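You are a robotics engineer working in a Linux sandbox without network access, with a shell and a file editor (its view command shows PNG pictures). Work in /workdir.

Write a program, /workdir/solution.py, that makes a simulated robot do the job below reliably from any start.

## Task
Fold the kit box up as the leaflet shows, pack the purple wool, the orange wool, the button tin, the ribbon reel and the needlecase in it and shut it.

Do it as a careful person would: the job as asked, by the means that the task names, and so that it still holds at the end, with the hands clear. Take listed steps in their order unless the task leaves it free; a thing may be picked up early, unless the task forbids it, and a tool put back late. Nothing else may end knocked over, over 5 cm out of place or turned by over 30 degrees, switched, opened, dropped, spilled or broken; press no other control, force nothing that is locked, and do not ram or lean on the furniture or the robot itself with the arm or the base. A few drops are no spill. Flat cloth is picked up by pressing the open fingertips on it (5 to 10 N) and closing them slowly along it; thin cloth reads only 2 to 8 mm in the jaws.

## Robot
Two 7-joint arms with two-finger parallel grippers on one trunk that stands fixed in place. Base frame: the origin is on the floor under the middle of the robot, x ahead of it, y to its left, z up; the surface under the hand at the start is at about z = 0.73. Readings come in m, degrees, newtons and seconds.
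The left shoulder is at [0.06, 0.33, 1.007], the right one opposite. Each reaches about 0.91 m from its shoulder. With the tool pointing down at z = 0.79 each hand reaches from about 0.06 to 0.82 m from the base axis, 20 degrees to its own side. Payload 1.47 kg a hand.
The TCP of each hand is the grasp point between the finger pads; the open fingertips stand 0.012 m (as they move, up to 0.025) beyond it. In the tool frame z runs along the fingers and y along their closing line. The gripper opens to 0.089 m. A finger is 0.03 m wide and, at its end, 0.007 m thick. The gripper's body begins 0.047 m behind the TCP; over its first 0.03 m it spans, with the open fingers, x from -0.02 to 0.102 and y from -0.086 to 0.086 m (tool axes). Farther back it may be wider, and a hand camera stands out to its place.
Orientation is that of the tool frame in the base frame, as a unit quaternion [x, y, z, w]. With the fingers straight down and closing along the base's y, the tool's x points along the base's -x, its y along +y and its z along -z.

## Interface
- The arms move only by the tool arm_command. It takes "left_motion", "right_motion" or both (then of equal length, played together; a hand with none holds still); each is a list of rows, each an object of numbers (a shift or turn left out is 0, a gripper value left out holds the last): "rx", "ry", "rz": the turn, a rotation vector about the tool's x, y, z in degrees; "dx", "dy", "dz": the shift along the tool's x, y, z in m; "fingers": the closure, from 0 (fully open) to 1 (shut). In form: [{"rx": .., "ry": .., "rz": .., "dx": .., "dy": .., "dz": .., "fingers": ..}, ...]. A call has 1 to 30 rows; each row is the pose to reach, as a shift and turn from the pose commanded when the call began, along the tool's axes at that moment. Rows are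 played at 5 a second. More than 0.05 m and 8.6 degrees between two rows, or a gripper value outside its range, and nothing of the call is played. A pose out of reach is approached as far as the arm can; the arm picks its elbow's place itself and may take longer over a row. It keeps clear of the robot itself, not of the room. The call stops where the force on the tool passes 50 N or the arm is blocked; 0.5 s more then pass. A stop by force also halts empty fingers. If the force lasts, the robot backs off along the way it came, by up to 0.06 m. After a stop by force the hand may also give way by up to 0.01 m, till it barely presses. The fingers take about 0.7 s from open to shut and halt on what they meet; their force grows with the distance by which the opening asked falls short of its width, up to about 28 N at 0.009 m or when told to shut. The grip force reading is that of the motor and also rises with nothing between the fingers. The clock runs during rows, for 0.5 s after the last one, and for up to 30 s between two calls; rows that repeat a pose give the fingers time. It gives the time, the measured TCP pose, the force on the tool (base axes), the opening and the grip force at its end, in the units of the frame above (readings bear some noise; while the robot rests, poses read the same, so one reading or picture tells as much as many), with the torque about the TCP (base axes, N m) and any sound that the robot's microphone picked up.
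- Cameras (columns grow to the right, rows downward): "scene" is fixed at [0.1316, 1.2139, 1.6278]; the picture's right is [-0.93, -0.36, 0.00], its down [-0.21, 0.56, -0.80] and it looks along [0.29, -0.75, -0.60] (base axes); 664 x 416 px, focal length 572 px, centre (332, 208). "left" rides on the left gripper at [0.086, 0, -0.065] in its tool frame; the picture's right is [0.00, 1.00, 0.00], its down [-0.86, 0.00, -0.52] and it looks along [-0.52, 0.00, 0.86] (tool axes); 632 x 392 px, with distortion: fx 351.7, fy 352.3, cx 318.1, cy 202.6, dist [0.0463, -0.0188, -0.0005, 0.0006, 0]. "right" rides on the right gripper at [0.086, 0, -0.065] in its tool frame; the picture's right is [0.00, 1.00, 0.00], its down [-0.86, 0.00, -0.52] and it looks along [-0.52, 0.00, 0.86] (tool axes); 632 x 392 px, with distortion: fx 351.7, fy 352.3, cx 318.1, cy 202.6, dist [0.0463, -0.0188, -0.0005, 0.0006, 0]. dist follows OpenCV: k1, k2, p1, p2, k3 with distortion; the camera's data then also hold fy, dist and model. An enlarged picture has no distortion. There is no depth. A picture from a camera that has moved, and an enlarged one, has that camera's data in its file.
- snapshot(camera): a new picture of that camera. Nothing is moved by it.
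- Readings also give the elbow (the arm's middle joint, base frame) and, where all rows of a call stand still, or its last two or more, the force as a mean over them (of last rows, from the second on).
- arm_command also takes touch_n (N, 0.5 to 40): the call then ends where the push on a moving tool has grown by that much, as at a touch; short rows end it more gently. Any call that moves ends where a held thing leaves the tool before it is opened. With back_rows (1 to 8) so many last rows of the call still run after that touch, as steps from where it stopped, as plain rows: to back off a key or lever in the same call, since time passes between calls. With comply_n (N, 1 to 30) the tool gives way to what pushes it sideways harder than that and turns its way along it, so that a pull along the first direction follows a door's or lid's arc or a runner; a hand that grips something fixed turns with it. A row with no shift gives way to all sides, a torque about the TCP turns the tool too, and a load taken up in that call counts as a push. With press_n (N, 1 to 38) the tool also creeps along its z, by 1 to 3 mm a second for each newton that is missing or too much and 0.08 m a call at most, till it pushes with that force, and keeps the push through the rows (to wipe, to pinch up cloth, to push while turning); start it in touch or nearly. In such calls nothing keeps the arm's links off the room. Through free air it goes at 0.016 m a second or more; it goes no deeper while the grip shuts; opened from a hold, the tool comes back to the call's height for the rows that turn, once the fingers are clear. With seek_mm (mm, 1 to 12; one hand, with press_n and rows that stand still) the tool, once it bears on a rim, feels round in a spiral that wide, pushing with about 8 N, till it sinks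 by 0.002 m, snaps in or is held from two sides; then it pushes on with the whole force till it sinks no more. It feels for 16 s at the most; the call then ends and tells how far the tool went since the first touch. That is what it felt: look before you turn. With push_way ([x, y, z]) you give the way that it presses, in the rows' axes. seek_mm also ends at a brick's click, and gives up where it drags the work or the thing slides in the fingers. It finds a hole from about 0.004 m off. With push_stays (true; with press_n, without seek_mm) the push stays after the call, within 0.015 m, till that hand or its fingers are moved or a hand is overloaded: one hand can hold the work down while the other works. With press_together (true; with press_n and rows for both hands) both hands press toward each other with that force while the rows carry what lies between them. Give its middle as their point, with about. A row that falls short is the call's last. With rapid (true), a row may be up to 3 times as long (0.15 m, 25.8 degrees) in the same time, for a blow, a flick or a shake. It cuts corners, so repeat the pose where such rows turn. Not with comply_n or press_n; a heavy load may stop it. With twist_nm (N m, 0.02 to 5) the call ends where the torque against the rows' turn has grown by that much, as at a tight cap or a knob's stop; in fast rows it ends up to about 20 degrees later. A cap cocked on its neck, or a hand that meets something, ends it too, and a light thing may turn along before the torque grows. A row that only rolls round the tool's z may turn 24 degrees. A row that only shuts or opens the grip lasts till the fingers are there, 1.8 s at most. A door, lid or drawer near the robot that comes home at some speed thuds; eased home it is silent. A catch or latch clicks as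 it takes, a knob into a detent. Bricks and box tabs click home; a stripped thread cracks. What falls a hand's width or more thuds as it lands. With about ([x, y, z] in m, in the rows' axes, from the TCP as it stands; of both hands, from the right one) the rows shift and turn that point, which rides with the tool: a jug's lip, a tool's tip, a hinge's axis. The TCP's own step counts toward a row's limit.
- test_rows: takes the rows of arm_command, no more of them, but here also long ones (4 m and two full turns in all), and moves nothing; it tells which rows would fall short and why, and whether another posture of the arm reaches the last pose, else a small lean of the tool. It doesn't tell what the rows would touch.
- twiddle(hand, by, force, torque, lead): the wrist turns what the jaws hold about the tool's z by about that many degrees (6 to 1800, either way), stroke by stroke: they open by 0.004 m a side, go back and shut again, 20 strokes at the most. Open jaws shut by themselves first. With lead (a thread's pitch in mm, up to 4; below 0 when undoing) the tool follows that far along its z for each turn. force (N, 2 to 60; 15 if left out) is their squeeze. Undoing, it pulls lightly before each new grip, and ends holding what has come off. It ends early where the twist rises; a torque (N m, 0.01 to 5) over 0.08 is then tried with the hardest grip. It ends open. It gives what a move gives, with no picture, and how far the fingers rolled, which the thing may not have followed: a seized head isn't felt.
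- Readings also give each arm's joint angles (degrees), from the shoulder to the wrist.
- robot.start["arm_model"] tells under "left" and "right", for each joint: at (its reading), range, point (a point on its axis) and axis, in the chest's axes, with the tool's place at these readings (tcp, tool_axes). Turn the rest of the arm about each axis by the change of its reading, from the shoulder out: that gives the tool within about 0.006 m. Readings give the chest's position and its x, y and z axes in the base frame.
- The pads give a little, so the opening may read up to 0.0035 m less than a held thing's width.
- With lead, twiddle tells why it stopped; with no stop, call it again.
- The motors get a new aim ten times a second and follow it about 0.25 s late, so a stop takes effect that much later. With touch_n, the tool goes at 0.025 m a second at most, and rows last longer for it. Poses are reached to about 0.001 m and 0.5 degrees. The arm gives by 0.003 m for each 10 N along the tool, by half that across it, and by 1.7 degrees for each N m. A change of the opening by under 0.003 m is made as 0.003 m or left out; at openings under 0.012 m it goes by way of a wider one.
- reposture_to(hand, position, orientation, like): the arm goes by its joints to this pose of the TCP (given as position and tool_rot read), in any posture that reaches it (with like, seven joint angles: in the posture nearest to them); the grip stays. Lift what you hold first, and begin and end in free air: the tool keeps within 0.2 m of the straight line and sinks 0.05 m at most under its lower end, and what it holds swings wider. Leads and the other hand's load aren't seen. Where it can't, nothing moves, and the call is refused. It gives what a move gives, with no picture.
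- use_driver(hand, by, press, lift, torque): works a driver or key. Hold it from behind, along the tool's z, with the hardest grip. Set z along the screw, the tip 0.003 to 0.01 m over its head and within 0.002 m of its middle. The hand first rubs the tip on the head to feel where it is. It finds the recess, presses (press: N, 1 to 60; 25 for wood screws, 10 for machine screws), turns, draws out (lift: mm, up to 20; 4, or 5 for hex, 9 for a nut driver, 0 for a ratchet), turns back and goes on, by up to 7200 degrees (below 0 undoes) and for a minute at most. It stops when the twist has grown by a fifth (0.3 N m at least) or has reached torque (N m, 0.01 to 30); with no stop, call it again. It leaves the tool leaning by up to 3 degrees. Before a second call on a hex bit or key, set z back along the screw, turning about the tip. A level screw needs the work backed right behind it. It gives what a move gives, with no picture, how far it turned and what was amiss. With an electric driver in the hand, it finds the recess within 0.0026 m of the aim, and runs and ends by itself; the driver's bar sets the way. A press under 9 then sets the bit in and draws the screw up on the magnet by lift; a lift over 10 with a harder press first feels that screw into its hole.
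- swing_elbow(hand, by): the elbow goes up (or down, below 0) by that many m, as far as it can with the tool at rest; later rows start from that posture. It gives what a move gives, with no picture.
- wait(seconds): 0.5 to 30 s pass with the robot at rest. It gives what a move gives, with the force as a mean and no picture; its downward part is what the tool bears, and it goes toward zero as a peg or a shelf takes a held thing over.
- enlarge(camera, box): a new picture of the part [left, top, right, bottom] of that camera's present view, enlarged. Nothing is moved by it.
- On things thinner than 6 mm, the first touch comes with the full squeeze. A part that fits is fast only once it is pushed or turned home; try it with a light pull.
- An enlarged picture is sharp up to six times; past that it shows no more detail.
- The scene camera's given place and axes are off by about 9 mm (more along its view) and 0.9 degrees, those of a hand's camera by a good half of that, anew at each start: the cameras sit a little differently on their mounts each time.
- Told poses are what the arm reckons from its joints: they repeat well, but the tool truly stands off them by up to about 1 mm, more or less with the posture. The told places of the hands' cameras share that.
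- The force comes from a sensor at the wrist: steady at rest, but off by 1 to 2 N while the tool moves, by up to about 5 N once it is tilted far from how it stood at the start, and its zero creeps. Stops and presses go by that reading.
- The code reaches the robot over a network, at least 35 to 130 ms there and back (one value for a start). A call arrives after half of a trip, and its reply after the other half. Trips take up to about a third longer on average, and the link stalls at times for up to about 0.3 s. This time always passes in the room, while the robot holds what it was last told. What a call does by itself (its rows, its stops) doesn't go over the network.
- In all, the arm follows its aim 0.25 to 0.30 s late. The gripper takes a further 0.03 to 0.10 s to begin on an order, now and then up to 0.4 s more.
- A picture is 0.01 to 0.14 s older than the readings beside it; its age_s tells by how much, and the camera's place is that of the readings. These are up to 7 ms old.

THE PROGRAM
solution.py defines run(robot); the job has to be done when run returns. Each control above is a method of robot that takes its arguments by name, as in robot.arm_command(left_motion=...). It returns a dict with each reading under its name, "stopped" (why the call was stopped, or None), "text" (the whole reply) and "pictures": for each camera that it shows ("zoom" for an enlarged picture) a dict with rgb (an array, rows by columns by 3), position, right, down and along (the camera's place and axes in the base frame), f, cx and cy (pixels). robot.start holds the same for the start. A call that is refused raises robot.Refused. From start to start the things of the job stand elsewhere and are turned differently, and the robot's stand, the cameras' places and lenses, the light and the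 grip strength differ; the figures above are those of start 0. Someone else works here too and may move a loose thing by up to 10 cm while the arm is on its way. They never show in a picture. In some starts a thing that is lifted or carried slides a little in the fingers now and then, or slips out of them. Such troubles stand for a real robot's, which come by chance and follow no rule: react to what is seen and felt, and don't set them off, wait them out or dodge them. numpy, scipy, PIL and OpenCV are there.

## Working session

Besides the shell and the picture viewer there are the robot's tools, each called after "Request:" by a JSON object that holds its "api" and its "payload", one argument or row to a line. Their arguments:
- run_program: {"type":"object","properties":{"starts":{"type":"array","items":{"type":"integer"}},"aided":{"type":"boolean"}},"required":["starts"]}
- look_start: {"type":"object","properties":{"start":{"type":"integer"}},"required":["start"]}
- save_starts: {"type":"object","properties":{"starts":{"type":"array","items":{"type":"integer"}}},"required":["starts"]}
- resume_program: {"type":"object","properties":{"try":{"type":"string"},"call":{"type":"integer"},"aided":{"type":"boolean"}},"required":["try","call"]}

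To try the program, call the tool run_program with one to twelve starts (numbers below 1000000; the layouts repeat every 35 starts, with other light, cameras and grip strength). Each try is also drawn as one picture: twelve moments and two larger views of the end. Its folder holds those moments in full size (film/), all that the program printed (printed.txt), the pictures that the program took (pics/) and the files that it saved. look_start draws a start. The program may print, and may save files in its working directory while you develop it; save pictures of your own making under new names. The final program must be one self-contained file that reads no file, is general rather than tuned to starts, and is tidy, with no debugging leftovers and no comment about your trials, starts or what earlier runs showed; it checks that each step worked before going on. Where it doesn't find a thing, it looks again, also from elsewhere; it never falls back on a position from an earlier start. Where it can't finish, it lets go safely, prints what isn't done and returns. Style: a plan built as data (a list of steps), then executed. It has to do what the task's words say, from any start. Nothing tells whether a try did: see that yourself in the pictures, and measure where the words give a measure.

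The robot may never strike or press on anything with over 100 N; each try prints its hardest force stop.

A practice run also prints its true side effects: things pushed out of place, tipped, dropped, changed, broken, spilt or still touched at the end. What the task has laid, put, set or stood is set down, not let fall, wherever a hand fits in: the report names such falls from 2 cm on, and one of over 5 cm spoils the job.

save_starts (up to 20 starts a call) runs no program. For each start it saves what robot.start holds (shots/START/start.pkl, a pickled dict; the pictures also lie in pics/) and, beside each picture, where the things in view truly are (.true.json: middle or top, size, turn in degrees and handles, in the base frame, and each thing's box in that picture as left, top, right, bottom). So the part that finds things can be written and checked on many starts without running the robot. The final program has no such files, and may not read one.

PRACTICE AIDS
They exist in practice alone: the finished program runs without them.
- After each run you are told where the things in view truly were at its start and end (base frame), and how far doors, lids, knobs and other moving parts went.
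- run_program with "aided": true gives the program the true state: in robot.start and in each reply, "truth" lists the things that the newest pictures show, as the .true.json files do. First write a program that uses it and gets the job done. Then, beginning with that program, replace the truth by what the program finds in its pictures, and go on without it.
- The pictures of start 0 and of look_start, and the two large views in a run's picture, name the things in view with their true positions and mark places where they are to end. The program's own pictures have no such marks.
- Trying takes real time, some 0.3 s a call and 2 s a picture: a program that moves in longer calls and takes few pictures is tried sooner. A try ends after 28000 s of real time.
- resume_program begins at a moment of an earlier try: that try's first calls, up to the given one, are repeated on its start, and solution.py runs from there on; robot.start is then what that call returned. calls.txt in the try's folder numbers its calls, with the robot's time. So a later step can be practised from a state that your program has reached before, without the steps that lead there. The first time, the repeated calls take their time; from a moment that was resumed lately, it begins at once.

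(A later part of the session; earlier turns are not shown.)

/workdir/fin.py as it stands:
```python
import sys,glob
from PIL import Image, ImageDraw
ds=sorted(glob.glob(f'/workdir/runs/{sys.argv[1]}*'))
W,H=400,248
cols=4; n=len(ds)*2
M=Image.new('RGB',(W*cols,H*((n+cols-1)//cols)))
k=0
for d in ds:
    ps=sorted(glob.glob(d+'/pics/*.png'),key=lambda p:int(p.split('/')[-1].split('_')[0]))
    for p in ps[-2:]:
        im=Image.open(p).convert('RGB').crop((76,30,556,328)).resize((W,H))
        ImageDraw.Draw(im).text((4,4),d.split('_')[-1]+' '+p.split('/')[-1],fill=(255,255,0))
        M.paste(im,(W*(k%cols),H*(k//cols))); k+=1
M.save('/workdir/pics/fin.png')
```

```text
truly, parts that move: kit box right side turns from 90 (shut) to 0 (open) degrees: 0 at the start, 0 to 161.5 on the way, 89.9 at the end; kit box back wall turns from 90 (shut) to 0 (open) degrees: -0 at the start, -0 to 90.5 on the way, 87.5 at the end; kit box right back ear turns from 90 (shut) to 0 (open) degrees: 0 at the start, -78.9 to 151.2 on the way, 89.4 at the end; kit box front wall turns from 90 (shut) to 0 (open) degrees: -0 at the start, -0 to 90.6 on the way, 89.4 at the end; kit box right front ear turns from 90 (shut) to 0 (open) degrees: -0 at the start, -78.9 to 152.9 on the way, 89.6 at the end; kit box wall top turns from 90 (shut) to 0 (open) degrees: -0 at the start, -0.2 to 98.5 on the way, 89.6 at the end; kit box left side turns from 90 (shut) to 0 (open) degrees: 0 at the start, 0 to 161.6 on the way, 89.9 at the end; kit box lid turns from 90 (shut) to 0 (open) degrees: 0 at the start, -4.1 to 93.3 on the way, 93.3 at the end
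The box is folded, packed and shut.

start 15107: the program ran to its end; ended at 887 s after 481 calls; force stops 0; side effects: none; picture: runs/119_start15107/film.png
truly, at the start (base frame, m): kit box middle [0.61, 0.131, 0.731], turned -2.0 degrees; purple wool middle [0.822, -0.216, 0.739], turned 102.0 degrees; kit box inside top [0.61, 0.133, 0.733], turned -2.0 degrees; orange wool middle [0.523, -0.156, 0.739], turned -173.0 degrees; button tin middle [0.607, -0.154, 0.739], turned -57.0 degrees; ribbon reel middle [0.639, -0.255, 0.738], turned 100.0 degrees; needlecase middle [0.425, -0.055, 0.738], turned -155.0 degrees; kit box left side middle [0.489, 0.136, 0.731], turned to 0.0 degrees (shut 90.0, open 0.0); kit box left back ear middle [0.493, 0.236, 0.731], turned to 0.0 degrees (shut 90.0, open 0.0); kit box left front ear middle [0.485, 0.033, 0.731], turned to -0.0 degrees (shut 90.0, open 0.0); kit box back wall middle [0.614, 0.232, 0.731], turned to -0.0 degrees (shut 90.0, open 0.0); kit box left lid wing middle [0.508, 0.335, 0.731], turned to 0.0 degrees (shut 90.0, open 0.0); kit box front wall middle [0.606, 0.03, 0.731], turned to -0.0 degrees (shut 90.0, open 0.0); kit box inner wall middle [0.604, -0.026, 0.731], turned to -0.0 degrees (shut 90.0, open 0.0); kit box wall top middle [0.605, 0.002, 0.731], turned to -0.0 degrees (shut 90.0, open 0.0); kit box lid middle [0.618, 0.328, 0.731], turned to 0.0 degrees (shut 90.0, open 0.0)
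truly, at the end (base frame, m): kit box middle [0.481, 0.161, 0.731], turned -4.0 degrees; kit box inside top [0.481, 0.163, 0.733], turned -4.0 degrees; kit box left back ear middle [0.417, 0.239, 0.756], turned to 89.4 degrees (shut 90.0, open 0.0); kit box back wall middle [0.486, 0.239, 0.756], turned to 87.4 degrees (shut 90.0, open 0.0); kit box left lid wing middle [0.389, 0.171, 0.761], turned to 89.7 degrees (shut 90.0, open 0.0); kit box lid middle [0.481, 0.168, 0.78], turned to 92.8 degrees (shut 90.0, open 0.0); kit box left side middle [0.384, 0.168, 0.756], turned to 90.3 degrees (shut 90.0, open 0.0); kit box right back ear middle [0.554, 0.23, 0.756], turned to 89.4 degrees (shut 90.0, open 0.0); kit box wall top middle [0.476, 0.088, 0.781], turned to 88.7 degrees (shut 90.0, open 0.0); kit box front wall middle [0.476, 0.085, 0.756], turned to 89.4 degrees (shut 90.0, open 0.0); kit box left front ear middle [0.409, 0.092, 0.756], turned to 89.6 degrees (shut 90.0, open 0.0); kit box inner wall middle [0.476, 0.092, 0.757], turned to 90.5 degrees (shut 90.0, open 0.0); kit box lid flap middle [0.476, 0.096, 0.76], turned to 86.8 degrees (shut 90.0, open 0.0); kit box right front ear middle [0.543, 0.084, 0.756], turned to 89.6 degrees (shut 90.0, open 0.0); kit box right lid wing middle [0.573, 0.16, 0.761], turned to 89.4 degrees (shut 90.0, open 0.0); kit box right side middle [0.577, 0.155, 0.756], turned to 89.9 degrees (shut 90.0, open 0.0)
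truly, parts that move: kit box left side turns from 90 (shut) to 0 (open) degrees: 0 at the start, 0 to 161.6 on the way, 90.3 at the end; kit box left back ear turns from 90 (shut) to 0 (open) degrees: 0 at the start, -78.9 to 151.6 on the way, 89.4 at the end; kit box left front ear turns from 90 (shut) to 0 (open) degrees: -0 at the start, -78.9 to 149.4 on the way, 89.6 at the end; kit box back wall turns from 90 (shut) to 0 (open) degrees: -0 at the start, -0.1 to 90.5 on the way, 87.4 at the end; kit box left lid wing turns from 90 (shut) to 0 (open) degrees: 0 at the start, 0 to 172 on the way, 89.7 at the end; kit box front wall turns from 90 (shut) to 0 (open) degrees: -0 at the start, -0 to 90.6 on the way, 89.4 at the end; kit box inner wall turns from 90 (shut) to 0 (open) degrees: -0 at the start, -0 to 109.4 on the way, 90.5 at the end; kit box wall top turns from 90 (shut) to 0 (open) degrees: -0 at the start, -0.1 to 98.8 on the way, 88.7 at the end
fold the left wing: the crease stands at -6 degrees
The box is folded, packed and shut.

start 15458: the program ran to its end; ended at 863 s after 449 calls; force stops 0; side effects: none; picture: runs/119_start15458/film.png
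truly, at the start (base frame, m): kit box middle [0.534, 0.175, 0.731], turned 84.0 degrees; purple wool middle [0.835, -0.176, 0.739], turned -121.0 degrees; kit box inside top [0.533, 0.175, 0.733], turned 84.0 degrees; orange wool middle [0.488, -0.121, 0.739], turned -104.0 degrees; button tin middle [0.749, -0.19, 0.739], turned -71.0 degrees; ribbon reel middle [0.672, -0.156, 0.738], turned 100.0 degrees; needlecase middle [0.583, -0.132, 0.738], turned -132.0 degrees; kit box back wall middle [0.434, 0.186, 0.731], turned to -0.0 degrees (shut 90.0, open 0.0); kit box left back ear middle [0.421, 0.066, 0.731], turned to 0.0 degrees (shut 90.0, open 0.0); kit box lid middle [0.338, 0.196, 0.731], turned to 0.0 degrees (shut 90.0, open 0.0); kit box left side middle [0.521, 0.054, 0.731], turned to 0.0 degrees (shut 90.0, open 0.0); kit box left lid wing middle [0.323, 0.087, 0.731], turned to 0.0 degrees (shut 90.0, open 0.0); kit box right back ear middle [0.447, 0.306, 0.731], turned to 0.0 degrees (shut 90.0, open 0.0); kit box right lid wing middle [0.347, 0.307, 0.731], turned to 0.0 degrees (shut 90.0, open 0.0); kit box right side middle [0.547, 0.295, 0.731], turned to 0.0 degrees (shut 90.0, open 0.0); kit box lid flap middle [0.247, 0.206, 0.731], turned to -0.0 degrees (shut 90.0, open 0.0)
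truly, at the end (base frame, m): kit box middle [0.472, 0.157, 0.731], turned -3.0 degrees; kit box inside top [0.472, 0.159, 0.733], turned -3.0 degrees; orange wool middle [0.477, 0.13, 0.742], turned 87.0 degrees; needlecase middle [0.526, 0.132, 0.741], turned 86.0 degrees; kit box left back ear middle [0.408, 0.234, 0.756], turned to 89.4 degrees (shut 90.0, open 0.0); kit box back wall middle [0.477, 0.234, 0.756], turned to 87.4 degrees (shut 90.0, open 0.0); kit box left lid wing middle [0.38, 0.167, 0.761], turned to 89.5 degrees (shut 90.0, open 0.0); kit box lid middle [0.472, 0.164, 0.78], turned to 92.8 degrees (shut 90.0, open 0.0); kit box right back ear middle [0.545, 0.226, 0.756], turned to 89.4 degrees (shut 90.0, open 0.0); kit box left side middle [0.376, 0.163, 0.756], turned to 89.9 degrees (shut 90.0, open 0.0); kit box wall top middle [0.468, 0.084, 0.781], turned to 89.2 degrees (shut 90.0, open 0.0); kit box front wall middle [0.467, 0.08, 0.756], turned to 89.4 degrees (shut 90.0, open 0.0); kit box left front ear middle [0.4, 0.088, 0.756], turned to 89.6 degrees (shut 90.0, open 0.0); kit box inner wall middle [0.468, 0.087, 0.757], turned to 89.9 degrees (shut 90.0, open 0.0); kit box lid flap middle [0.468, 0.092, 0.76], turned to 86.8 degrees (shut 90.0, open 0.0); kit box right front ear middle [0.535, 0.08, 0.756], turned to 89.6 degrees (shut 90.0, open 0.0)
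truly, parts that move: kit box back wall turns from 90 (shut) to 0 (open) degrees: -0 at the start, -0.2 to 90.5 on the way, 87.4 at the end; kit box left back ear turns from 90 (shut) to 0 (open) degrees: 0 at the start, -78.9 to 152.9 on the way, 89.4 at the end; kit box lid turns from 90 (shut) to 0 (open) degrees: 0 at the start, -2.1 to 92.8 on the way, 92.8 at the end; kit box left side turns from 90 (shut) to 0 (open) degrees: 0 at the start, 0 to 161.7 on the way, 89.9 at the end; kit box left lid wing turns from 90 (shut) to 0 (open) degrees: 0 at the start, 0 to 172 on the way, 89.5 at the end; kit box right back ear turns from 90 (shut) to 0 (open) degrees: 0 at the start, -78.8 to 150 on the way, 89.4 at the end; kit box right lid wing turns from 90 (shut) to 0 (open) degrees: 0 at the start, 0 to 172 on the way, 89.3 at the end; kit box right side turns from 90 (shut) to 0 (open) degrees: 0 at the start, -0.1 to 161.4 on the way, 89.9 at the end
The box is folded, packed and shut.

start 15809: the program ran to its end; ended at 876 s after 475 calls; force stops 0; side effects: none; picture: runs/119_start15809/film.png
truly, at the start (base frame, m): kit box middle [0.486, 0.215, 0.731], turned -10.0 degrees; purple wool middle [0.708, -0.07, 0.739], turned 131.0 degrees; kit box inside top [0.486, 0.217, 0.733], turned -10.0 degrees; orange wool middle [0.745, 0.066, 0.739], turned 68.0 degrees; button tin middle [0.602, 0.029, 0.739], turned 19.0 degrees; ribbon reel middle [0.553, -0.136, 0.738], turned 150.0 degrees; needlecase middle [0.463, -0.098, 0.738], turned -178.0 degrees; kit box inner wall middle [0.458, 0.061, 0.731], turned to -0.0 degrees (shut 90.0, open 0.0); kit box wall top middle [0.463, 0.088, 0.731], turned to -0.0 degrees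 (shut 90.0, open 0.0); kit box left side middle [0.366, 0.236, 0.731], turned to 0.0 degrees (shut 90.0, open 0.0); kit box front wall middle [0.468, 0.115, 0.731], turned to -0.0 degrees (shut 90.0, open 0.0); kit box left front ear middle [0.349, 0.135, 0.731], turned to -0.0 degrees (shut 90.0, open 0.0); kit box right front ear middle [0.587, 0.093, 0.731], turned to -0.0 degrees (shut 90.0, open 0.0); kit box left back ear middle [0.384, 0.336, 0.731], turned to 0.0 degrees (shut 90.0, open 0.0); kit box back wall middle [0.503, 0.315, 0.731], turned to -0.0 degrees (shut 90.0, open 0.0); kit box right side middle [0.605, 0.194, 0.731], turned to 0.0 degrees (shut 90.0, open 0.0)
truly, at the end (base frame, m): kit box middle [0.476, 0.171, 0.731], turned -5.0 degrees; kit box inside top [0.476, 0.173, 0.733], turned -5.0 degrees; orange wool middle [0.481, 0.142, 0.742], turned -95.0 degrees; button tin middle [0.505, 0.21, 0.742], turned -108.0 degrees; ribbon reel middle [0.438, 0.214, 0.741], turned 34.0 degrees; needlecase middle [0.53, 0.147, 0.741], turned 85.0 degrees; kit box left back ear middle [0.415, 0.251, 0.756], turned to 89.4 degrees (shut 90.0, open 0.0); kit box back wall middle [0.484, 0.249, 0.756], turned to 87.4 degrees (shut 90.0, open 0.0); kit box left lid wing middle [0.385, 0.184, 0.761], turned to 89.5 degrees (shut 90.0, open 0.0); kit box lid middle [0.477, 0.179, 0.78], turned to 93.0 degrees (shut 90.0, open 0.0); kit box left side middle [0.38, 0.181, 0.756], turned to 89.9 degrees (shut 90.0, open 0.0); kit box right back ear middle [0.552, 0.238, 0.756], turned to 89.4 degrees (shut 90.0, open 0.0); kit box wall top middle [0.469, 0.098, 0.781], turned to 90.2 degrees (shut 90.0, open 0.0); kit box front wall middle [0.469, 0.095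, 0.756], turned to 89.4 degrees (shut 90.0, open 0.0); kit box left front ear middle [0.402, 0.105, 0.756], turned to 89.6 degrees (shut 90.0, open 0.0); kit box inner wall middle [0.47, 0.102, 0.756], turned to 89.0 degrees (shut 90.0, open 0.0)
truly, parts that move: kit box inner wall turns from 90 (shut) to 0 (open) degrees: -0 at the start, -0 to 109.8 on the way, 89 at the end; kit box wall top turns from 90 (shut) to 0 (open) degrees: -0 at the start, -0.1 to 98.4 on the way, 90.2 at the end; kit box left side turns from 90 (shut) to 0 (open) degrees: 0 at the start, 0 to 161.6 on the way, 89.9 at the end; kit box front wall turns from 90 (shut) to 0 (open) degrees: -0 at the start, -0 to 90.6 on the way, 89.4 at the end; kit box left front ear turns from 90 (shut) to 0 (open) degrees: -0 at the start, -78.9 to 153.8 on the way, 89.6 at the end; kit box right front ear turns from 90 (shut) to 0 (open) degrees: -0 at the start, -78.9 to 150.6 on the way, 89.6 at the end; kit box left back ear turns from 90 (shut) to 0 (open) degrees: 0 at the start, -78.9 to 154.6 on the way, 89.4 at the end; kit box back wall turns from 90 (shut) to 0 (open) degrees: -0 at the start, -0 to 90.5 on the way, 87.4 at the end
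pack the orange wool: the orange wool is not in the grip
The box is folded, packed and shut.

start 16160: the program ran to its end; ended at 868 s after 485 calls; force stops 0; side effects: none; picture: runs/119_start16160/film.png
truly, at the start (base frame, m): kit box middle [0.501, 0.248, 0.731], turned 19.0 degrees; purple wool middle [0.448, -0.018, 0.739], turned -84.0 degrees; kit box inside top [0.501, 0.25, 0.733], turned 19.0 degrees; orange wool middle [0.709, 0.03, 0.739], turned 39.0 degrees; button tin middle [0.542, -0.048, 0.739], turned 90.0 degrees; ribbon reel middle [0.627, -0.068, 0.738], turned -152.0 degrees; needlecase middle [0.806, -0.042, 0.738], turned 134.0 degrees; kit box back wall middle [0.468, 0.344, 0.731], turned to -0.0 degrees (shut 90.0, open 0.0); kit box left side middle [0.387, 0.208, 0.731], turned to 0.0 degrees (shut 90.0, open 0.0); kit box left back ear middle [0.354, 0.303, 0.731], turned to 0.0 degrees (shut 90.0, open 0.0); kit box front wall middle [0.535, 0.152, 0.731], turned to -0.0 degrees (shut 90.0, open 0.0); kit box left front ear middle [0.421, 0.111, 0.731], turned to -0.0 degrees (shut 90.0, open 0.0); kit box wall top middle [0.544, 0.126, 0.731], turned to -0.0 degrees (shut 90.0, open 0.0); kit box right side middle [0.616, 0.288, 0.731], turned to 0.0 degrees (shut 90.0, open 0.0); kit box lid middle [0.436, 0.434, 0.731], turned to 0.0 degrees (shut 90.0, open 0.0); kit box right back ear middle [0.582, 0.383, 0.731], turned to 0.0 degrees (shut 90.0, open 0.0)
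truly, at the end (base frame, m): kit box middle [0.479, 0.169, 0.731], turned 0.0 degrees; kit box inside top [0.479, 0.171, 0.733], turned 0.0 degrees; button tin middle [0.502, 0.206, 0.742], turned -29.0 degrees; ribbon reel middle [0.436, 0.208, 0.741], turned 93.0 degrees; needlecase middle [0.535, 0.152, 0.741], turned 89.0 degrees; kit box left back ear middle [0.41, 0.243, 0.756], turned to 89.4 degrees (shut 90.0, open 0.0); kit box back wall middle [0.48, 0.247, 0.756], turned to 87.3 degrees (shut 90.0, open 0.0); kit box lid middle [0.479, 0.177, 0.782], turned to 91.5 degrees (shut 90.0, open 0.0); kit box left lid wing middle [0.387, 0.174, 0.763], turned to 89.4 degrees (shut 90.0, open 0.0); kit box right back ear middle [0.549, 0.242, 0.756], turned to 89.4 degrees (shut 90.0, open 0.0); kit box left side middle [0.382, 0.17, 0.756], turned to 89.9 degrees (shut 90.0, open 0.0); kit box wall top middle [0.478, 0.096, 0.781], turned to 89.1 degrees (shut 90.0, open 0.0); kit box left front ear middle [0.411, 0.096, 0.756], turned to 89.6 degrees (shut 90.0, open 0.0); kit box front wall middle [0.478, 0.093, 0.756], turned to 89.4 degrees (shut 90.0, open 0.0); kit box lid flap middle [0.479, 0.104, 0.763], turned to 87.9 degrees (shut 90.0, open 0.0); kit box inner wall middle [0.479, 0.1, 0.757], turned to 90.1 degrees (shut 90.0, open 0.0)
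truly, parts that move: kit box back wall turns from 90 (shut) to 0 (open) degrees: -0 at the start, -0 to 90.5 on the way, 87.3 at the end; kit box left side turns from 90 (shut) to 0 (open) degrees: 0 at the start, 0 to 161.6 on the way, 89.9 at the end; kit box left back ear turns from 90 (shut) to 0 (open) degrees: 0 at the start, -78.9 to 152.1 on the way, 89.4 at the end; kit box front wall turns from 90 (shut) to 0 (open) degrees: -0 at the start, -0 to 90.6 on the way, 89.4 at the end; kit box left front ear turns from 90 (shut) to 0 (open) degrees: -0 at the start, -78.9 to 154 on the way, 89.6 at the end; kit box wall top turns from 90 (shut) to 0 (open) degrees: -0 at the start, -0 to 98.3 on the way, 89.1 at the end; kit box right side turns from 90 (shut) to 0 (open) degrees: 0 at the start, 0 to 161.5 on the way, 89.9 at the end; kit box lid turns from 90 (shut) to 0 (open) degrees: 0 at the start, -2.8 to 91.5 on the way, 91.5 at the end
pack the orange wool: the orange wool is not in the grip
The box is folded, packed and shut.

start 16511: the program ran to its end; ended at 960 s after 515 calls; force stops 0; side effects: none; picture: runs/119_start16511/film.png
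truly, at the start (base frame, m): kit box middle [0.583, 0.168, 0.731], turned 15.0 degrees; purple wool middle [0.57, -0.182, 0.739], turned -170.0 degrees; kit box inside top [0.583, 0.17, 0.733], turned 15.0 degrees; orange wool middle [0.484, -0.072, 0.739], turned -67.0 degrees; button tin middle [0.798, -0.015, 0.739], turned 92.0 degrees; ribbon reel middle [0.706, -0.043, 0.738], turned 151.0 degrees; needlecase middle [0.801, -0.105, 0.738], turned -151.0 degrees; kit box left front ear middle [0.493, 0.037, 0.731], turned to -0.0 degrees (shut 90.0, open 0.0); kit box left back ear middle [0.44, 0.233, 0.731], turned to 0.0 degrees (shut 90.0, open 0.0); kit box inner wall middle [0.624, 0.017, 0.731], turned to -0.0 degrees (shut 90.0, open 0.0); kit box left side middle [0.466, 0.136, 0.731], turned to 0.0 degrees (shut 90.0, open 0.0); kit box left lid wing middle [0.423, 0.332, 0.731], turned to 0.0 degrees (shut 90.0, open 0.0); kit box wall top middle [0.617, 0.043, 0.731], turned to -0.0 degrees (shut 90.0, open 0.0); kit box back wall middle [0.556, 0.266, 0.731], turned to -0.0 degrees (shut 90.0, open 0.0); kit box front wall middle [0.61, 0.07, 0.731], turned to -0.0 degrees (shut 90.0, open 0.0); kit box lid middle [0.531, 0.358, 0.731], turned to 0.0 degrees (shut 90.0, open 0.0)
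truly, at the end (base frame, m): kit box middle [0.475, 0.163, 0.731], turned -5.0 degrees; kit box inside top [0.475, 0.165, 0.733], turned -5.0 degrees; orange wool middle [0.479, 0.134, 0.742], turned -95.0 degrees; button tin middle [0.502, 0.199, 0.742], turned -29.0 degrees; needlecase middle [0.528, 0.137, 0.741], turned 85.0 degrees; kit box left back ear middle [0.413, 0.243, 0.756], turned to 89.4 degrees (shut 90.0, open 0.0); kit box back wall middle [0.482, 0.241, 0.756], turned to 87.4 degrees (shut 90.0, open 0.0); kit box left lid wing middle [0.384, 0.176, 0.762], turned to 89.5 degrees (shut 90.0, open 0.0); kit box lid middle [0.476, 0.171, 0.781], turned to 92.2 degrees (shut 90.0, open 0.0); kit box left side middle [0.379, 0.172, 0.756], turned to 89.9 degrees (shut 90.0, open 0.0); kit box right back ear middle [0.551, 0.23, 0.756], turned to 89.4 degrees (shut 90.0, open 0.0); kit box wall top middle [0.468, 0.09, 0.781], turned to 88.8 degrees (shut 90.0, open 0.0); kit box front wall middle [0.468, 0.087, 0.756], turned to 89.4 degrees (shut 90.0, open 0.0); kit box left front ear middle [0.401, 0.097, 0.756], turned to 89.6 degrees (shut 90.0, open 0.0); kit box inner wall middle [0.469, 0.094, 0.757], turned to 90.3 degrees (shut 90.0, open 0.0); kit box lid flap middle [0.469, 0.099, 0.761], turned to 87.3 degrees (shut 90.0, open 0.0)
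truly, parts that move: kit box left front ear turns from 90 (shut) to 0 (open) degrees: -0 at the start, -78.9 to 152.5 on the way, 89.6 at the end; kit box left back ear turns from 90 (shut) to 0 (open) degrees: 0 at the start, -78.9 to 150.3 on the way, 89.4 at the end; kit box inner wall turns from 90 (shut) to 0 (open) degrees: -0 at the start, -0 to 108 on the way, 90.3 at the end; kit box left side turns from 90 (shut) to 0 (open) degrees: 0 at the start, 0 to 161.7 on the way, 89.9 at the end; kit box left lid wing turns from 90 (shut) to 0 (open) degrees: 0 at the start, 0 to 172 on the way, 89.5 at the end; kit box wall top turns from 90 (shut) to 0 (open) degrees: -0 at the start, -0.1 to 98.3 on the way, 88.8 at the end; kit box back wall turns from 90 (shut) to 0 (open) degrees: -0 at the start, -0.1 to 90.5 on the way, 87.4 at the end; kit box front wall turns from 90 (shut) to 0 (open) degrees: -0 at the start, -0 to 90.6 on the way, 89.4 at the end
raise the right side: the crease stands at 24 degrees
The box is folded, packed and shut.

start 16862: the program ran to its end; ended at 827 s after 454 calls; force stops 0; side effects: none; picture: runs/119_start16862/film.png
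truly, at the start (base frame, m): kit box middle [0.579, 0.219, 0.731], turned 31.0 degrees; purple wool middle [0.545, -0.046, 0.739], turned -3.0 degrees; kit box inside top [0.578, 0.22, 0.733], turned 31.0 degrees; orange wool middle [0.622, -0.204, 0.739], turned -143.0 degrees; button tin middle [0.397, 0.021, 0.739], turned -130.0 degrees; ribbon reel middle [0.702, -0.047, 0.738], turned -148.0 degrees; needlecase middle [0.606, -0.11, 0.738], turned -23.0 degrees; kit box left side middle [0.475, 0.156, 0.731], turned to 0.0 degrees (shut 90.0, open 0.0); kit box left front ear middle [0.528, 0.068, 0.731], turned to -0.0 degrees (shut 90.0, open 0.0); kit box left back ear middle [0.423, 0.243, 0.731], turned to 0.0 degrees (shut 90.0, open 0.0); kit box inner wall middle [0.659, 0.084, 0.731], turned to -0.0 degrees (shut 90.0, open 0.0); kit box wall top middle [0.645, 0.108, 0.731], turned to -0.0 degrees (shut 90.0, open 0.0); kit box back wall middle [0.527, 0.305, 0.731], turned to -0.0 degrees (shut 90.0, open 0.0); kit box left lid wing middle [0.381, 0.334, 0.731], turned to 0.0 degrees (shut 90.0, open 0.0); kit box front wall middle [0.631, 0.132, 0.731], turned to -0.0 degrees (shut 90.0, open 0.0); kit box lid middle [0.477, 0.388, 0.731], turned to 0.0 degrees (shut 90.0, open 0.0)
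truly, at the end (base frame, m): kit box middle [0.482, 0.164, 0.731], turned -3.0 degrees; purple wool middle [0.431, 0.139, 0.742], turned -93.0 degrees; kit box inside top [0.482, 0.165, 0.733], turned -3.0 degrees; ribbon reel middle [0.442, 0.203, 0.741], turned 96.0 degrees; needlecase middle [0.536, 0.142, 0.741], turned -93.0 degrees; kit box left back ear middle [0.416, 0.24, 0.756], turned to 89.4 degrees (shut 90.0, open 0.0); kit box back wall middle [0.485, 0.241, 0.756], turned to 87.5 degrees (shut 90.0, open 0.0); kit box left lid wing middle [0.39, 0.172, 0.761], turned to 89.4 degrees (shut 90.0, open 0.0); kit box lid middle [0.482, 0.171, 0.779], turned to 93.3 degrees (shut 90.0, open 0.0); kit box left side middle [0.385, 0.168, 0.756], turned to 89.9 degrees (shut 90.0, open 0.0); kit box right back ear middle [0.554, 0.234, 0.756], turned to 89.4 degrees (shut 90.0, open 0.0); kit box wall top middle [0.478, 0.09, 0.781], turned to 88.7 degrees (shut 90.0, open 0.0); kit box front wall middle [0.478, 0.087, 0.756], turned to 89.4 degrees (shut 90.0, open 0.0); kit box left front ear middle [0.411, 0.094, 0.756], turned to 89.6 degrees (shut 90.0, open 0.0); kit box inner wall middle [0.478, 0.094, 0.757], turned to 90.5 degrees (shut 90.0, open 0.0); kit box lid flap middle [0.479, 0.099, 0.758], turned to 86.3 degrees (shut 90.0, open 0.0)
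truly, parts that move: kit box left side turns from 90 (shut) to 0 (open) degrees: 0 at the start, 0 to 161.7 on the way, 89.9 at the end; kit box left front ear turns from 90 (shut) to 0 (open) degrees: -0 at the start, -78.8 to 151.1 on the way, 89.6 at the end; kit box left back ear turns from 90 (shut) to 0 (open) degrees: 0 at the start, -78.8 to 151.1 on the way, 89.4 at the end; kit box inner wall turns from 90 (shut) to 0 (open) degrees: -0 at the start, -0 to 108.8 on the way, 90.5 at the end; kit box wall top turns from 90 (shut) to 0 (open) degrees: -0 at the start, -0 to 98.5 on the way, 88.7 at the end; kit box back wall turns from 90 (shut) to 0 (open) degrees: -0 at the start, -0 to 90.5 on the way, 87.5 at the end; kit box left lid wing turns from 90 (shut) to 0 (open) degrees: 0 at the start, 0 to 172 on the way, 89.4 at the end; kit box front wall turns from 90 (shut) to 0 (open) degrees: -0 at the start, -0 to 90.6 on the way, 89.4 at the end
The box is folded, packed and shut.
```

```bash
cd /workdir && python3 fin.py 119; ls runs/119_start13001/pics | head -60; cat runs/119_start13001/calls.txt | head -40
```

```text
000_left.json
000_left.png
000_right.json
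000_right.png
000_scene.json
000_scene.png
007_left.json
007_left.png
010_left.json
010_left.png
013_left.json
013_left.png
016_left.json
016_left.png
020_left.json
020_left.png
026_right.json
026_right.png
030_right.json
030_right.png
032_right.json
032_right.png
035_right.json
035_right.png
041_right.json
041_right.png
044_right.json
044_right.png
047_right.json
047_right.png
049_right.json
049_right.png
055_right.json
055_right.png
059_right.json
059_right.png
061_right.json
061_right.png
064_right.json
064_right.png
070_right.json
070_right.png
073_right.json
073_right.png
076_right.json
076_right.png
078_right.json
078_right.png
084_right.json
084_right.png
088_right.json
088_right.png
090_right.json
090_right.png
093_right.json
093_right.png
1 4.0 s reposture_to
2 5.1 s arm_command
3 9.2 s reposture_to
4 10.3 s arm_command
5 10.4 s snapshot
6 12.2 s arm_command
7 13.8 s arm_command
8 13.9 s snapshot
9 15.7 s arm_command
10 15.8 s snapshot
11 18.9 s reposture_to
12 19.9 s arm_command
13 20.0 s snapshot
14 24.3 s reposture_to
15 25.4 s arm_command
16 25.4 s snapshot
17 28.6 s reposture_to
18 29.6 s arm_command
19 32.1 s reposture_to
20 33.1 s arm_command
21 33.2 s snapshot
22 36.2 s reposture_to
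23 37.3 s arm_command
24 37.4 s snapshot
25 39.4 s arm_command
26 39.5 s snapshot
27 41.6 s arm_command
28 41.7 s snapshot
29 43.0 s arm_command
30 44.2 s arm_command
31 45.2 s arm_command
32 47.3 s arm_command
33 47.4 s snapshot
34 50.7 s reposture_to
35 51.7 s arm_command
36 51.8 s snapshot
37 53.9 s arm_command
38 54.0 s snapshot
39 56.2 s arm_command
40 56.3 s snapshot
```

```bash
cd /workdir && sed -n 420,900p solution.py
```

```text
            self.aim[hand] = self.measured(hand)._replace(opening=min(self.opening(hand), WIDEST))

    def call(self, control, **arguments):
        try:
            return getattr(self.robot, control)(**arguments)
        except self.robot.Refused as refusal:
            raise Trouble(f'the robot refused: {refusal}') from refusal

    def measured(self, hand):
        return Pose(vec(*self.reply[hand + '_position']) * 1000, Rotation.from_quat(self.reply[hand + '_tool_rot']),
                    self.opening(hand))

    def opening(self, hand):
        return self.reply[hand + '_opening'] * 1000

    def force(self, hand):
        return vec(*self.reply.get(hand + '_mean force', self.reply[hand + '_contact_force']))

    def sync(self, hand):
        """Takes the measured pose for the commanded one, as it is in free air and after a stop."""
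        self.aim[hand] = self.measured(hand)._replace(opening=self.aim[hand].opening)

    def look(self, hand):
        return Shot(self.call('snapshot', camera=hand)['pictures'][hand], self.mounts[hand])

    def row(self, hand, target):
        start = self.aim[hand]
        shift = start.rot.inv().apply(target.position - start.position) / 1000
        turn = (start.rot.inv() * target.rot).as_rotvec(degrees=True)
        closure = max(0.0, 1 - (target.opening + 0.4) / 88.9) if target.opening > 0 else 1.0
        return dict(zip(('dx', 'dy', 'dz', 'rx', 'ry', 'rz', 'fingers'), map(float, (*shift, *turn, closure))))

    def play(self, paths, **options):
        """Plays one pose a row.  Gives whether the move ended at a touch."""
        done, total = 0, min(map(len, paths.values()))
        while done < total:
            self.reply = self.call('arm_command', **options, **{
                hand + '_motion': [self.row(hand, target) for target in path[done:done + 30]]
                for hand, path in paths.items()})
            stopped = self.reply['stopped']
            self.clicks += ''.join(re.findall('heard.*', self.reply['text'])).count('click')
            played = re.search(r'row (\d+)', stopped or '')
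            done = min(done + (int(played.group(1)) if played else 30), total)
            for hand, path in paths.items():
                self.aim[hand] = path[done - 1]
                if stopped or 'out of reach' in self.reply['text']:
                    self.sync(hand)
            if 'out of reach' in self.reply['text']:
                raise Trouble('a pose is out of reach')
            if stopped and 'left the tool' in stopped:
                self.move(**{hand: [path[done - 1]] for hand, path in paths.items()})
            elif stopped and 'touch_n' in options:
                return True
            elif stopped:
                raise Trouble(stopped)
        return False

    def move(self, step=30.0, turn=8.0, dwell=0, touch=None, **routes):
        """Takes the named hands through their lists of poses together, in rows of at most step and turn."""
        paths = {hand: [self.aim[hand]] for hand in routes}
        for targets in zip(*routes.values()):
            legs = [(paths[hand], paths[hand][-1], target) for hand, target in zip(routes, targets)]
            count = max(int(np.ceil(need - 1e-6)) for _, a, b in legs for need in (
                1, np.linalg.norm(b.position - a.position) / step, turn_between(a.rot, b.rot) / turn,
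                abs(b.opening - a.opening) / 30))
            for path, a, b in legs:
                path += [Pose(a.position + (b.position - a.position) * share,
                              a.rot * Rotation.from_rotvec((a.rot.inv() * b.rot).as_rotvec() * share),
                              a.opening + (b.opening - a.opening) * share)
                         for share in np.linspace(0, 1, count + 1)[1:]]
        return self.play({hand: path[1:] + path[-1:] * dwell for hand, path in paths.items()},
                         **({'touch_n': touch} if touch else {}))

    def go(self, hand, *route, **manner):
        return self.move(**manner, **{hand: route})

    def fingers(self, hand, opening, dwell=2):
        self.go(hand, self.aim[hand]._replace(opening=opening), dwell=dwell)

    def press(self, hand, way, force, rows, **options):
        """Creeps along a way in the room till the hand pushes with that force.  The aim does not follow the creep."""
        push_way = self.aim[hand].rot.inv().apply(way / np.linalg.norm(way))
        self.play({hand: [self.aim[hand]] * rows}, press_n=force, push_way=push_way.tolist(), **options)

    def rise(self, hand, height):
        """Goes up till the TCP is at least that far over the table."""
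        if self.aim[hand].position[2] < TABLE + height - 1:
            self.go(hand, aloft(hand, self.aim[hand], height), step=45, dwell=1)
            self.sync(hand)

    def swing(self, hand, target, height):
        """Goes high over a pose by the joints, ending with the elbow up.  Where no way is found, it only rises."""
        heading = bearing(target.position - SHOULDER[hand]) * (1 if hand == 'right' else -1)
        self.rise(hand, height)
        for end in (aloft(hand, target, height), aloft(hand, target, height + 80)):
            with suppress(Trouble):
                self.reply = self.call('reposture_to', hand=hand, position=(end.position / 1000).tolist(),
                                       orientation=end.rot.as_quat().tolist(), like=[heading, 20, 0, 85, 0, 60, 0])
                break
        self.sync(hand)

    def travel(self, hand, target, height=130.0):
        """Goes to a pose by way of free air, at least that far over the table."""
        if turn_between(self.aim[hand].rot, target.rot) > 50:
            self.swing(hand, target, max(height, 230.0))
        self.rise(hand, height)
        self.go(hand, raised(target, max(0.0, TABLE + height - target.position[2])), target, step=45)


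# ---------------------------------------------------------------- keeping track

WORK = Frame(480, 168, -4)
PARKED = {'left': pose(ROOM, (380, 420, 260), tool(0), WIDEST), 'right': pose(ROOM, (420, -200, 260), tool(0), WIDEST)}

# The hand that steadies the box: where it presses and how hard (None: it grips), and how the other one looks on.
Hold = namedtuple('Hold', 'hand spot rot force watch')
BASE_BY_RIGHT = Hold('right', (0, -53), tool(-90, 0, -30), 35, ((0, 30), 90))
BASE_BY_LEFT = Hold('left', (0, 50), tool(90, 0, 25), 30, ((0, -50), -90))
FRONT_WALL = Hold('right', (0, -73), tool(0), None, ((0, 90), 90))
LID = Hold('right', (0, 154), tool(-90, 0, -30), 35, ((0, 200), 90))
TRAY = Hold('right', (-35, -15), tool(-90, 0, -30), 25, ((0, 125), 90))
FROM_THE_FRONT = ((0, 10), -90)


class Job:
    """The arms, and what is known of the box and the things."""

    def __init__(self, robot):
        self.arms, self.box, self.hold, self.carried = Arms(robot), None, None, None
        self.folds, self.things = {}, {}


def other(hand):
    return 'left' if hand == 'right' else 'right'


def free_hand(job):
    """The hand that can look at the box, with the spot to look at and its camera's bearing."""
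    return (other(job.hold.hand), *job.hold.watch) if job.hold else ('right', *FROM_THE_FRONT)


def clearance(job):
    """A height at which a hand passes over the box."""
    return 130 if job.folds.get('back', 0) < 10 else 230


def recognise(job, shot):
    """Takes the box's place from a picture, seeking it also round about.  Gives whether it was seen."""
    guesses = (job.box, search(shot, job.box, job.folds, 140, range(-45, 46, 3)))
    fits = [fit([shot], guess, job.folds, dict.fromkeys(job.folds, 4.0)) for guess in guesses]
    box, folds, agreeing, visible = max(fits, key=lambda result: 3 * result[2] - result[3])
    if agreeing < max(250, 0.3 * visible):
        return False
    job.box, job.folds = box, folds
    return True


def look_at_box(job):
    """Measures the box's place, from one side after another till a picture agrees.  Gives that picture."""
    hand, spot, camera = free_hand(job)
    for swing, distance in ((0, 330), (-50 if camera > 0 else 50, 380), (0, 450)):
        job.arms.travel(hand, view(job.box, spot, tool(camera + swing), distance), clearance(job))
        shot = job.arms.look(hand)
        if recognise(job, shot):
            return shot
    raise Trouble('the box is not to be seen')


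def require(job, crease, least, most=180):
    """Checks in a new picture that a crease has stayed bent by an angle within these bounds."""
    shot = look_at_box(job)
    angle = likeliest_fold(shot, job.box, job.folds, crease)
    if not least <= angle <= most:
        job.folds[crease] = angle
        raise Trouble(f'the crease stands at {angle:.0f} degrees')


def pin(job, hand, contact, force):
    """Sets the shut fingertips down on the box and leaves them pressing."""
    job.arms.travel(hand, raised(contact, 7))
    job.arms.go(hand, raised(contact, -2), step=2, dwell=1)
    job.arms.press(hand, DOWN, force, 9, push_stays=True, comply_n=1)
    job.arms.sync(hand)
    if job.arms.force(hand)[2] < force / 2:
        raise Trouble('the box is not held down')


def unpin(job, hand):
    job.arms.sync(hand)
    job.arms.press(hand, DOWN, 1, 6, comply_n=1)
    job.arms.sync(hand)


def take_hold(job, hold):
    """Steadies the box in the given way, or leaves it free."""
    arms = job.arms
    if job.hold is hold:
        return
    if job.hold:
        hand, force, job.hold = job.hold.hand, job.hold.force, None
        if force:
            unpin(job, hand)
        else:
            arms.fingers(hand, 30)
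        arms.rise(hand, 130)
    if hold:
        spot, camera = hold.watch
        arms.travel(other(hold.hand), view(job.box, spot, tool(camera), 330), clearance(job))
        if hold.force:
            pin(job, hold.hand, pose(job.box, (*hold.spot, CARD), hold.rot, 0, DOWN, (15, 6)), hold.force)
        else:
            arms.travel(hold.hand, pose(job.box, (*hold.spot, 22), hold.rot, 30))
            arms.go(hold.hand, pose(job.box, (*hold.spot, 22), hold.rot), dwell=2)
        job.hold, expected = hold, job.box
        if not hold.force and not 7 < arms.opening(hold.hand) < 13:
            raise Trouble('the front wall is not in the grip')
        look_at_box(job)
        if not job.box.near(expected, 15, 6):
            raise Trouble('the box has moved')


# ---------------------------------------------------------------- the things

TABLE_VIEWS = [view(ROOM, spot, reaching(camera, 25), distance) for spot, camera, distance in (
    ((630, -80), 80, 500), ((560, -120), 0, 520), ((520, 120), 45, 480), ((400, -100), 45, 480))]
SLOTS = {'purple wool': (-46, -26), 'orange wool': (9, -26), 'button tin': (21, 38), 'ribbon reel': (-42, 37),
         'needlecase': (56, -18.5)}
Grasp = namedtuple('Grasp', 'camera lean width')


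def survey(job, names):
    """Finds the named things, from one view after another.  Gives the pictures."""
    shots, missing = [], set(names)
    for target in TABLE_VIEWS:
        job.arms.travel('right', target, clearance(job))
        shots.append(job.arms.look('right'))
        for name in list(missing):
            place = find_thing(shots[-1], name, (620, -30), 400)
            if place:
                job.things[name] = place
                missing.remove(name)
        if not missing:
            return shots
    raise Trouble(f'not found: {", ".join(missing)}')


def grip_pose(place, grasp):
    """The fingers round a thing, their lowest corner just over the table.  The grasp goes by the thing's heading."""
    beyond = 0.22 * grasp.lean
    return pose(place, (beyond * cos(grasp.camera), beyond * sin(grasp.camera), 4 + 15 * sin(grasp.lean)),
                reaching(grasp.camera, grasp.lean), grasp.width)


def off_wall(job, points):
    """How far outside the tray's walls the points lie."""
    u, v, _ = job.box.into(points).T
    return np.maximum(abs(u) - 97, abs(v) - 76)


def crowded(job, name, grasp):
    """Whether an open finger would come down on another thing or on a wall of the box."""
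    spread = min(grasp.width + 28, WIDEST) / 2 + 5
    fingers = job.things[name].out(spin(grasp.camera).apply(
        [(x, y, 0) for x in (-15, 0, 15) for y in (-spread, spread)]))
    neighbours = np.vstack([footprint(each, place) for each, place in job.things.items() if each != name])
    return np.linalg.norm(fingers[:, None] - neighbours, axis=2).min() < 9 or (abs(off_wall(job, fingers)) < 12).any()


def choose_grasp(job, name):
    """The plainest grasp that is in reach and has room: upright and across the thing, if that can be."""
    place, (length, width) = job.things[name], THINGS[name][:2]
    outward = bearing(place.origin - SHOULDER['right']) - place.yaw
    if length == width:
        ways = [(abs(askew) / 10, outward + askew, width) for askew in range(-75, 91, 15)]
    else:
        ways = [(abs(askew), askew, width) for askew in range(-30, 31, 10)] + [(length - 25, 90, length)]
    options = []
    for cost, camera, span in ways:
        for lean in (0, 15, 25, 35, 45, 55):
            usual = outward if lean else -10 - place.yaw
            grasp = Grasp(usual + wrap(camera - usual, 180), lean, span)
            strain = max(0.0, stretch('right', raised(grip_pose(place, grasp), 30)) - EASY_STRETCH + 8)
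            options.append((cost + lean + 8 * strain + 100 * crowded(job, name, grasp), grasp))
    return min(options)[1]


def approach(job, name):
    """Brings the right hand close before a thing, measures where it lies now and gives the grasp for it."""
    for _ in range(4):
        before, grasp = job.things[name], choose_grasp(job, name)
        target = grip_pose(before, grasp)
        job.arms.travel('right', Pose(target.position - target.rot.apply(UP * 110), target.rot, WIDEST), 100)
        place = find_thing(job.arms.look('right'), name, before.origin, 150)
        if not place:
            survey(job, [name])
            continue
        job.things[name] = Frame(*place.origin[:2], before.yaw + wrap(place.yaw - before.yaw, 180))
        if job.things[name].near(before, 25, 15):
            return grasp
    raise Trouble(f'the {name} is not to be seen')


def check_grip(job):
    name, grasp = job.carried
    if not grasp.width - 6 < job.arms.opening('right') < grasp.width + 9:
        raise Trouble(f'the {name} is not in the grip')


def pick_up(job, name, grasp):
    arms, opened = job.arms, grip_pose(job.things[name], grasp)._replace(opening=min(grasp.width + 28, WIDEST))
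    arms.go('right', raised(opened, 55), step=45)
    if arms.go('right', opened, step=5, touch=4):
        raise Trouble(f'the fingers met something beside the {name}')
    arms.fingers('right', grasp.width - 10)
    job.carried = name, grasp
    check_grip(job)
    carry(job, raised(opened, 26), step=9)


def carry(job, *route, step=25):
    for target in route:
        job.arms.go('right', target._replace(opening=job.arms.aim['right'].opening), step=step)
        check_grip(job)


def set_down(job, target, spread):
    """Lowers the held thing till it bears, and lets go."""
    arms = job.arms
    touched = arms.go('right', raised(target, -6)._replace(opening=arms.aim['right'].opening), step=4, touch=3)
    if not touched or arms.aim['right'].position[2] > target.position[2] + 22:
        raise Trouble(f'the {job.carried[0]} found no rest')
    arms.fingers('right', min(arms.opening('right') + spread, WIDEST))
    job.carried = None
    arms.rise('right', 130)


def put_back(job):
    """Returns a thing that is still in the fingers to where it was taken from."""
    arms, (name, grasp) = job.arms, job.carried
    target = grip_pose(job.things[name], grasp)._replace(opening=arms.aim['right'].opening)
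    arms.sync('right')
    if arms.opening('right') > target.opening + 3:
        if np.linalg.norm((arms.aim['right'].position - target.position)[:2]) > 5:
            arms.travel('right', raised(target, 26), 90)
        set_down(job, target, 20)


def in_the_way(job, points, margin=0):
    """For each point, whether a thing that lay there would be met by the box or by the hands at work on it."""
    def within(frame, half, front):
        u, v, _ = frame.into(points).T
        return (np.abs(u) < half + margin) & (front - margin < v) & (v < 360 + margin)

    if job.folds:
        zones = [(job.box, 180, -170)]
    else:
        zones = [(WORK, 235, -170), (WORK, 150, -250)]
        zones += [(frame, *zone) for frame in slide(job.box, WORK) for zone in ((195, -190), (150, -230))]
    return np.any([within(*zone) for zone in zones], 0)


def put_aside(job, name, shots):
    """Moves a thing to the nearest spot that the pictures show bare and that is out of the way and in easy reach."""
    grasp = approach(job, name)
    place, spots = job.things[name], grid((480, -120), 240, 10, 0).reshape(-1, 3)
    distance = np.linalg.norm((spots - SHOULDER['right'])[:, :2], axis=1)
    free = np.any([bare_table(shot, spots, 42) for shot in shots], 0) & ~in_the_way(job, spots, 10)
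    free &= (300 + 4 * grasp.lean < distance) & (distance < 680)
    for neighbour in set(job.things) - {name}:
        free &= np.linalg.norm(spots - job.things[neighbour].origin, axis=1) > 85
    if not free.any():
        raise Trouble(f'there is no room to put the {name} aside')
    spot = min(spots[free], key=lambda spot: np.linalg.norm(spot - place.origin))
    swing = bearing(spot - SHOULDER['right']) - bearing(place.origin - SHOULDER['right'])
    goal = Frame(*spot[:2], place.yaw + swing)
    pick_up(job, name, grasp)
    target = grip_pose(goal, grasp)
    if job.folds and off_wall(job, np.linspace(place.origin, goal.origin)).min() < 30:
        carry(job, raised(job.arms.aim['right'], 40), raised(target, 66))
    carry(job, raised(target, 26))
    set_down(job, target, 20)
    job.things[name] = Frame(*spot[:2], goal.yaw if THINGS[name][0] > THINGS[name][1] else 0)


def make_room(job):
    job.arms.travel('left', PARKED['left'])
    for _ in range(len(THINGS) + 2):
        shots = survey(job, THINGS)
        obstacles = [name for name, place in job.things.items() if in_the_way(job, place.origin[None])[0]]
        if not obstacles:
            return
        put_aside(job, min(obstacles, key=lambda name: job.things[name].origin[1]), shots)
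    raise Trouble('things still lie in the way')


def packed(job, name, shot):
    """Whether a picture shows a thing in the box, clear of the strips that the lid's wings and flap will need."""
    place = find_thing(shot, name, job.box.origin, 150, CARD)
    if not place:
        return False
    job.things[name] = place
    u, v, _ = job.box.into(footprint(name, place)).T
    return abs(u).max() < 88 and -64 < v.min() and v.max() < 74


def pack(job, name):
    def over_box(spot, height):
        return pose(job.box, (*spot, 4 + height), tool(-90), grasp.width)

    job.arms.travel('left', PARKED['left'], clearance(job))
    if packed(job, name, look_at_box(job)):
        return
    grasp = approach(job, name)
    if packed(job, name, job.arms.look('right')):
        return
    if grasp.lean or grasp.width != THINGS[name][1]:
        put_aside(job, name, survey(job, [name]))
        grasp = approach(job, name)
    pick_up(job, name, grasp)
    u, v, _ = job.box.into(job.things[name].origin)
    if v > -135:
        carry(job, raised(job.arms.aim['right'], 40), over_box(np.clip((u, v), -150, 150), 66))
    else:
        carry(job, over_box((SLOTS[name][0], -135), 26), over_box((SLOTS[name][0], -135), 64))
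    carry(job, over_box(SLOTS[name], 64))
    set_down(job, over_box(SLOTS[name], CARD), 6)
    job.things[name] = Frame(*job.box.out((*SLOTS[name], 0))[:2], job.box.yaw + 90)
    if not packed(job, name, look_at_box(job)):
        raise Trouble(f'the {name} does not lie well in the box')


def check_contents(job):
    shot = look_at_box(job)
    for name in [name for name in THINGS if not packed(job, name, shot)]:
        pack(job, name)


# ---------------------------------------------------------------- the flat blank

# Each notch: its tip, and the outward normals of its two edges.
NOTCHES = {'right': ((-93.3, -133.2), ((0, -1), (-1, 0))), 'left': ((99.6, 129.2), ((0, 1), (0.743, -0.669)))}
# Each view: the v of the spot looked at, the camera's bearing and the lean.
FIRST_VIEWS = {'left': ((150, 0, 25), (-20, 0, 25), (64, -90, 15), (64, 90, 0))}
FULL_VIEWS = {'right': ((-50, -94, 0), (-100, 0, 25), (20, 80, 30)),
              'left': ((64, -90, 20), (190, 0, 25), (-60, 0, 25), (30, 86, 0))}


def find_blank(job):
    job.arms.travel('right', PARKED['right'])
    first = job.box.out((0, 64, 0))[:2] if job.box else (540, 240)
    for spot, camera in ((first, 0), ((600, 280), -60), ((450, 150), 0), ((560, 380), 0)):
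        job.arms.travel('left', view(ROOM, spot, reaching(camera, 25), 480))
        shot = job.arms.look('left')
        guess = search(shot, Frame(*spot, 0), {}, 240, range(-180, 180, 4))
        box, _, agreeing, _ = fit([shot], guess, {})
        if agreeing > 600:
            job.box = box
            return
    raise Trouble('the flat box is not to be seen')


def slide(start, goal):
    """The places by which the blank slides to the goal, turning about its middle."""
    middle, turn = vec(0, 64, 0), wrap(goal.yaw - start.yaw)
    shift = goal.out(middle) - start.out(middle)
    for share in np.linspace(0, 1, int(max(np.linalg.norm(shift) / 10, abs(turn) / 3)) + 2):
        yaw = start.yaw + turn * share
        yield Frame(*(start.out(middle) + shift * min(1.0, 1.5 * share) - spin(yaw).apply(middle))[:2], yaw)


def peg(frame, notch, rot, lean, slack):
    """The leaning, shut fingertips on the table in a notch of the blank, that far from both its edges."""
    apex, normals = notch
    along, across = (frame.rot.inv().apply(rot.apply(axis))[:2] for axis in ((1, 0, 0), (0, 1, 0)))
    corners = np.array([along / cos(lean) * run + across * side for side in (-7, 7)
                        for run in (CARD * cos(lean) / sin(lean), -CARD * sin(lean) / cos(lean))])
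    point = np.linalg.solve(normals, normals @ apex + slack - (corners @ normals.T).min(0))
    return pose(ROOM, frame.out((*point, 0)) - ROOM.origin, rot, 0, DOWN, (15, 0))


def cage(hand, frames, notch):
```

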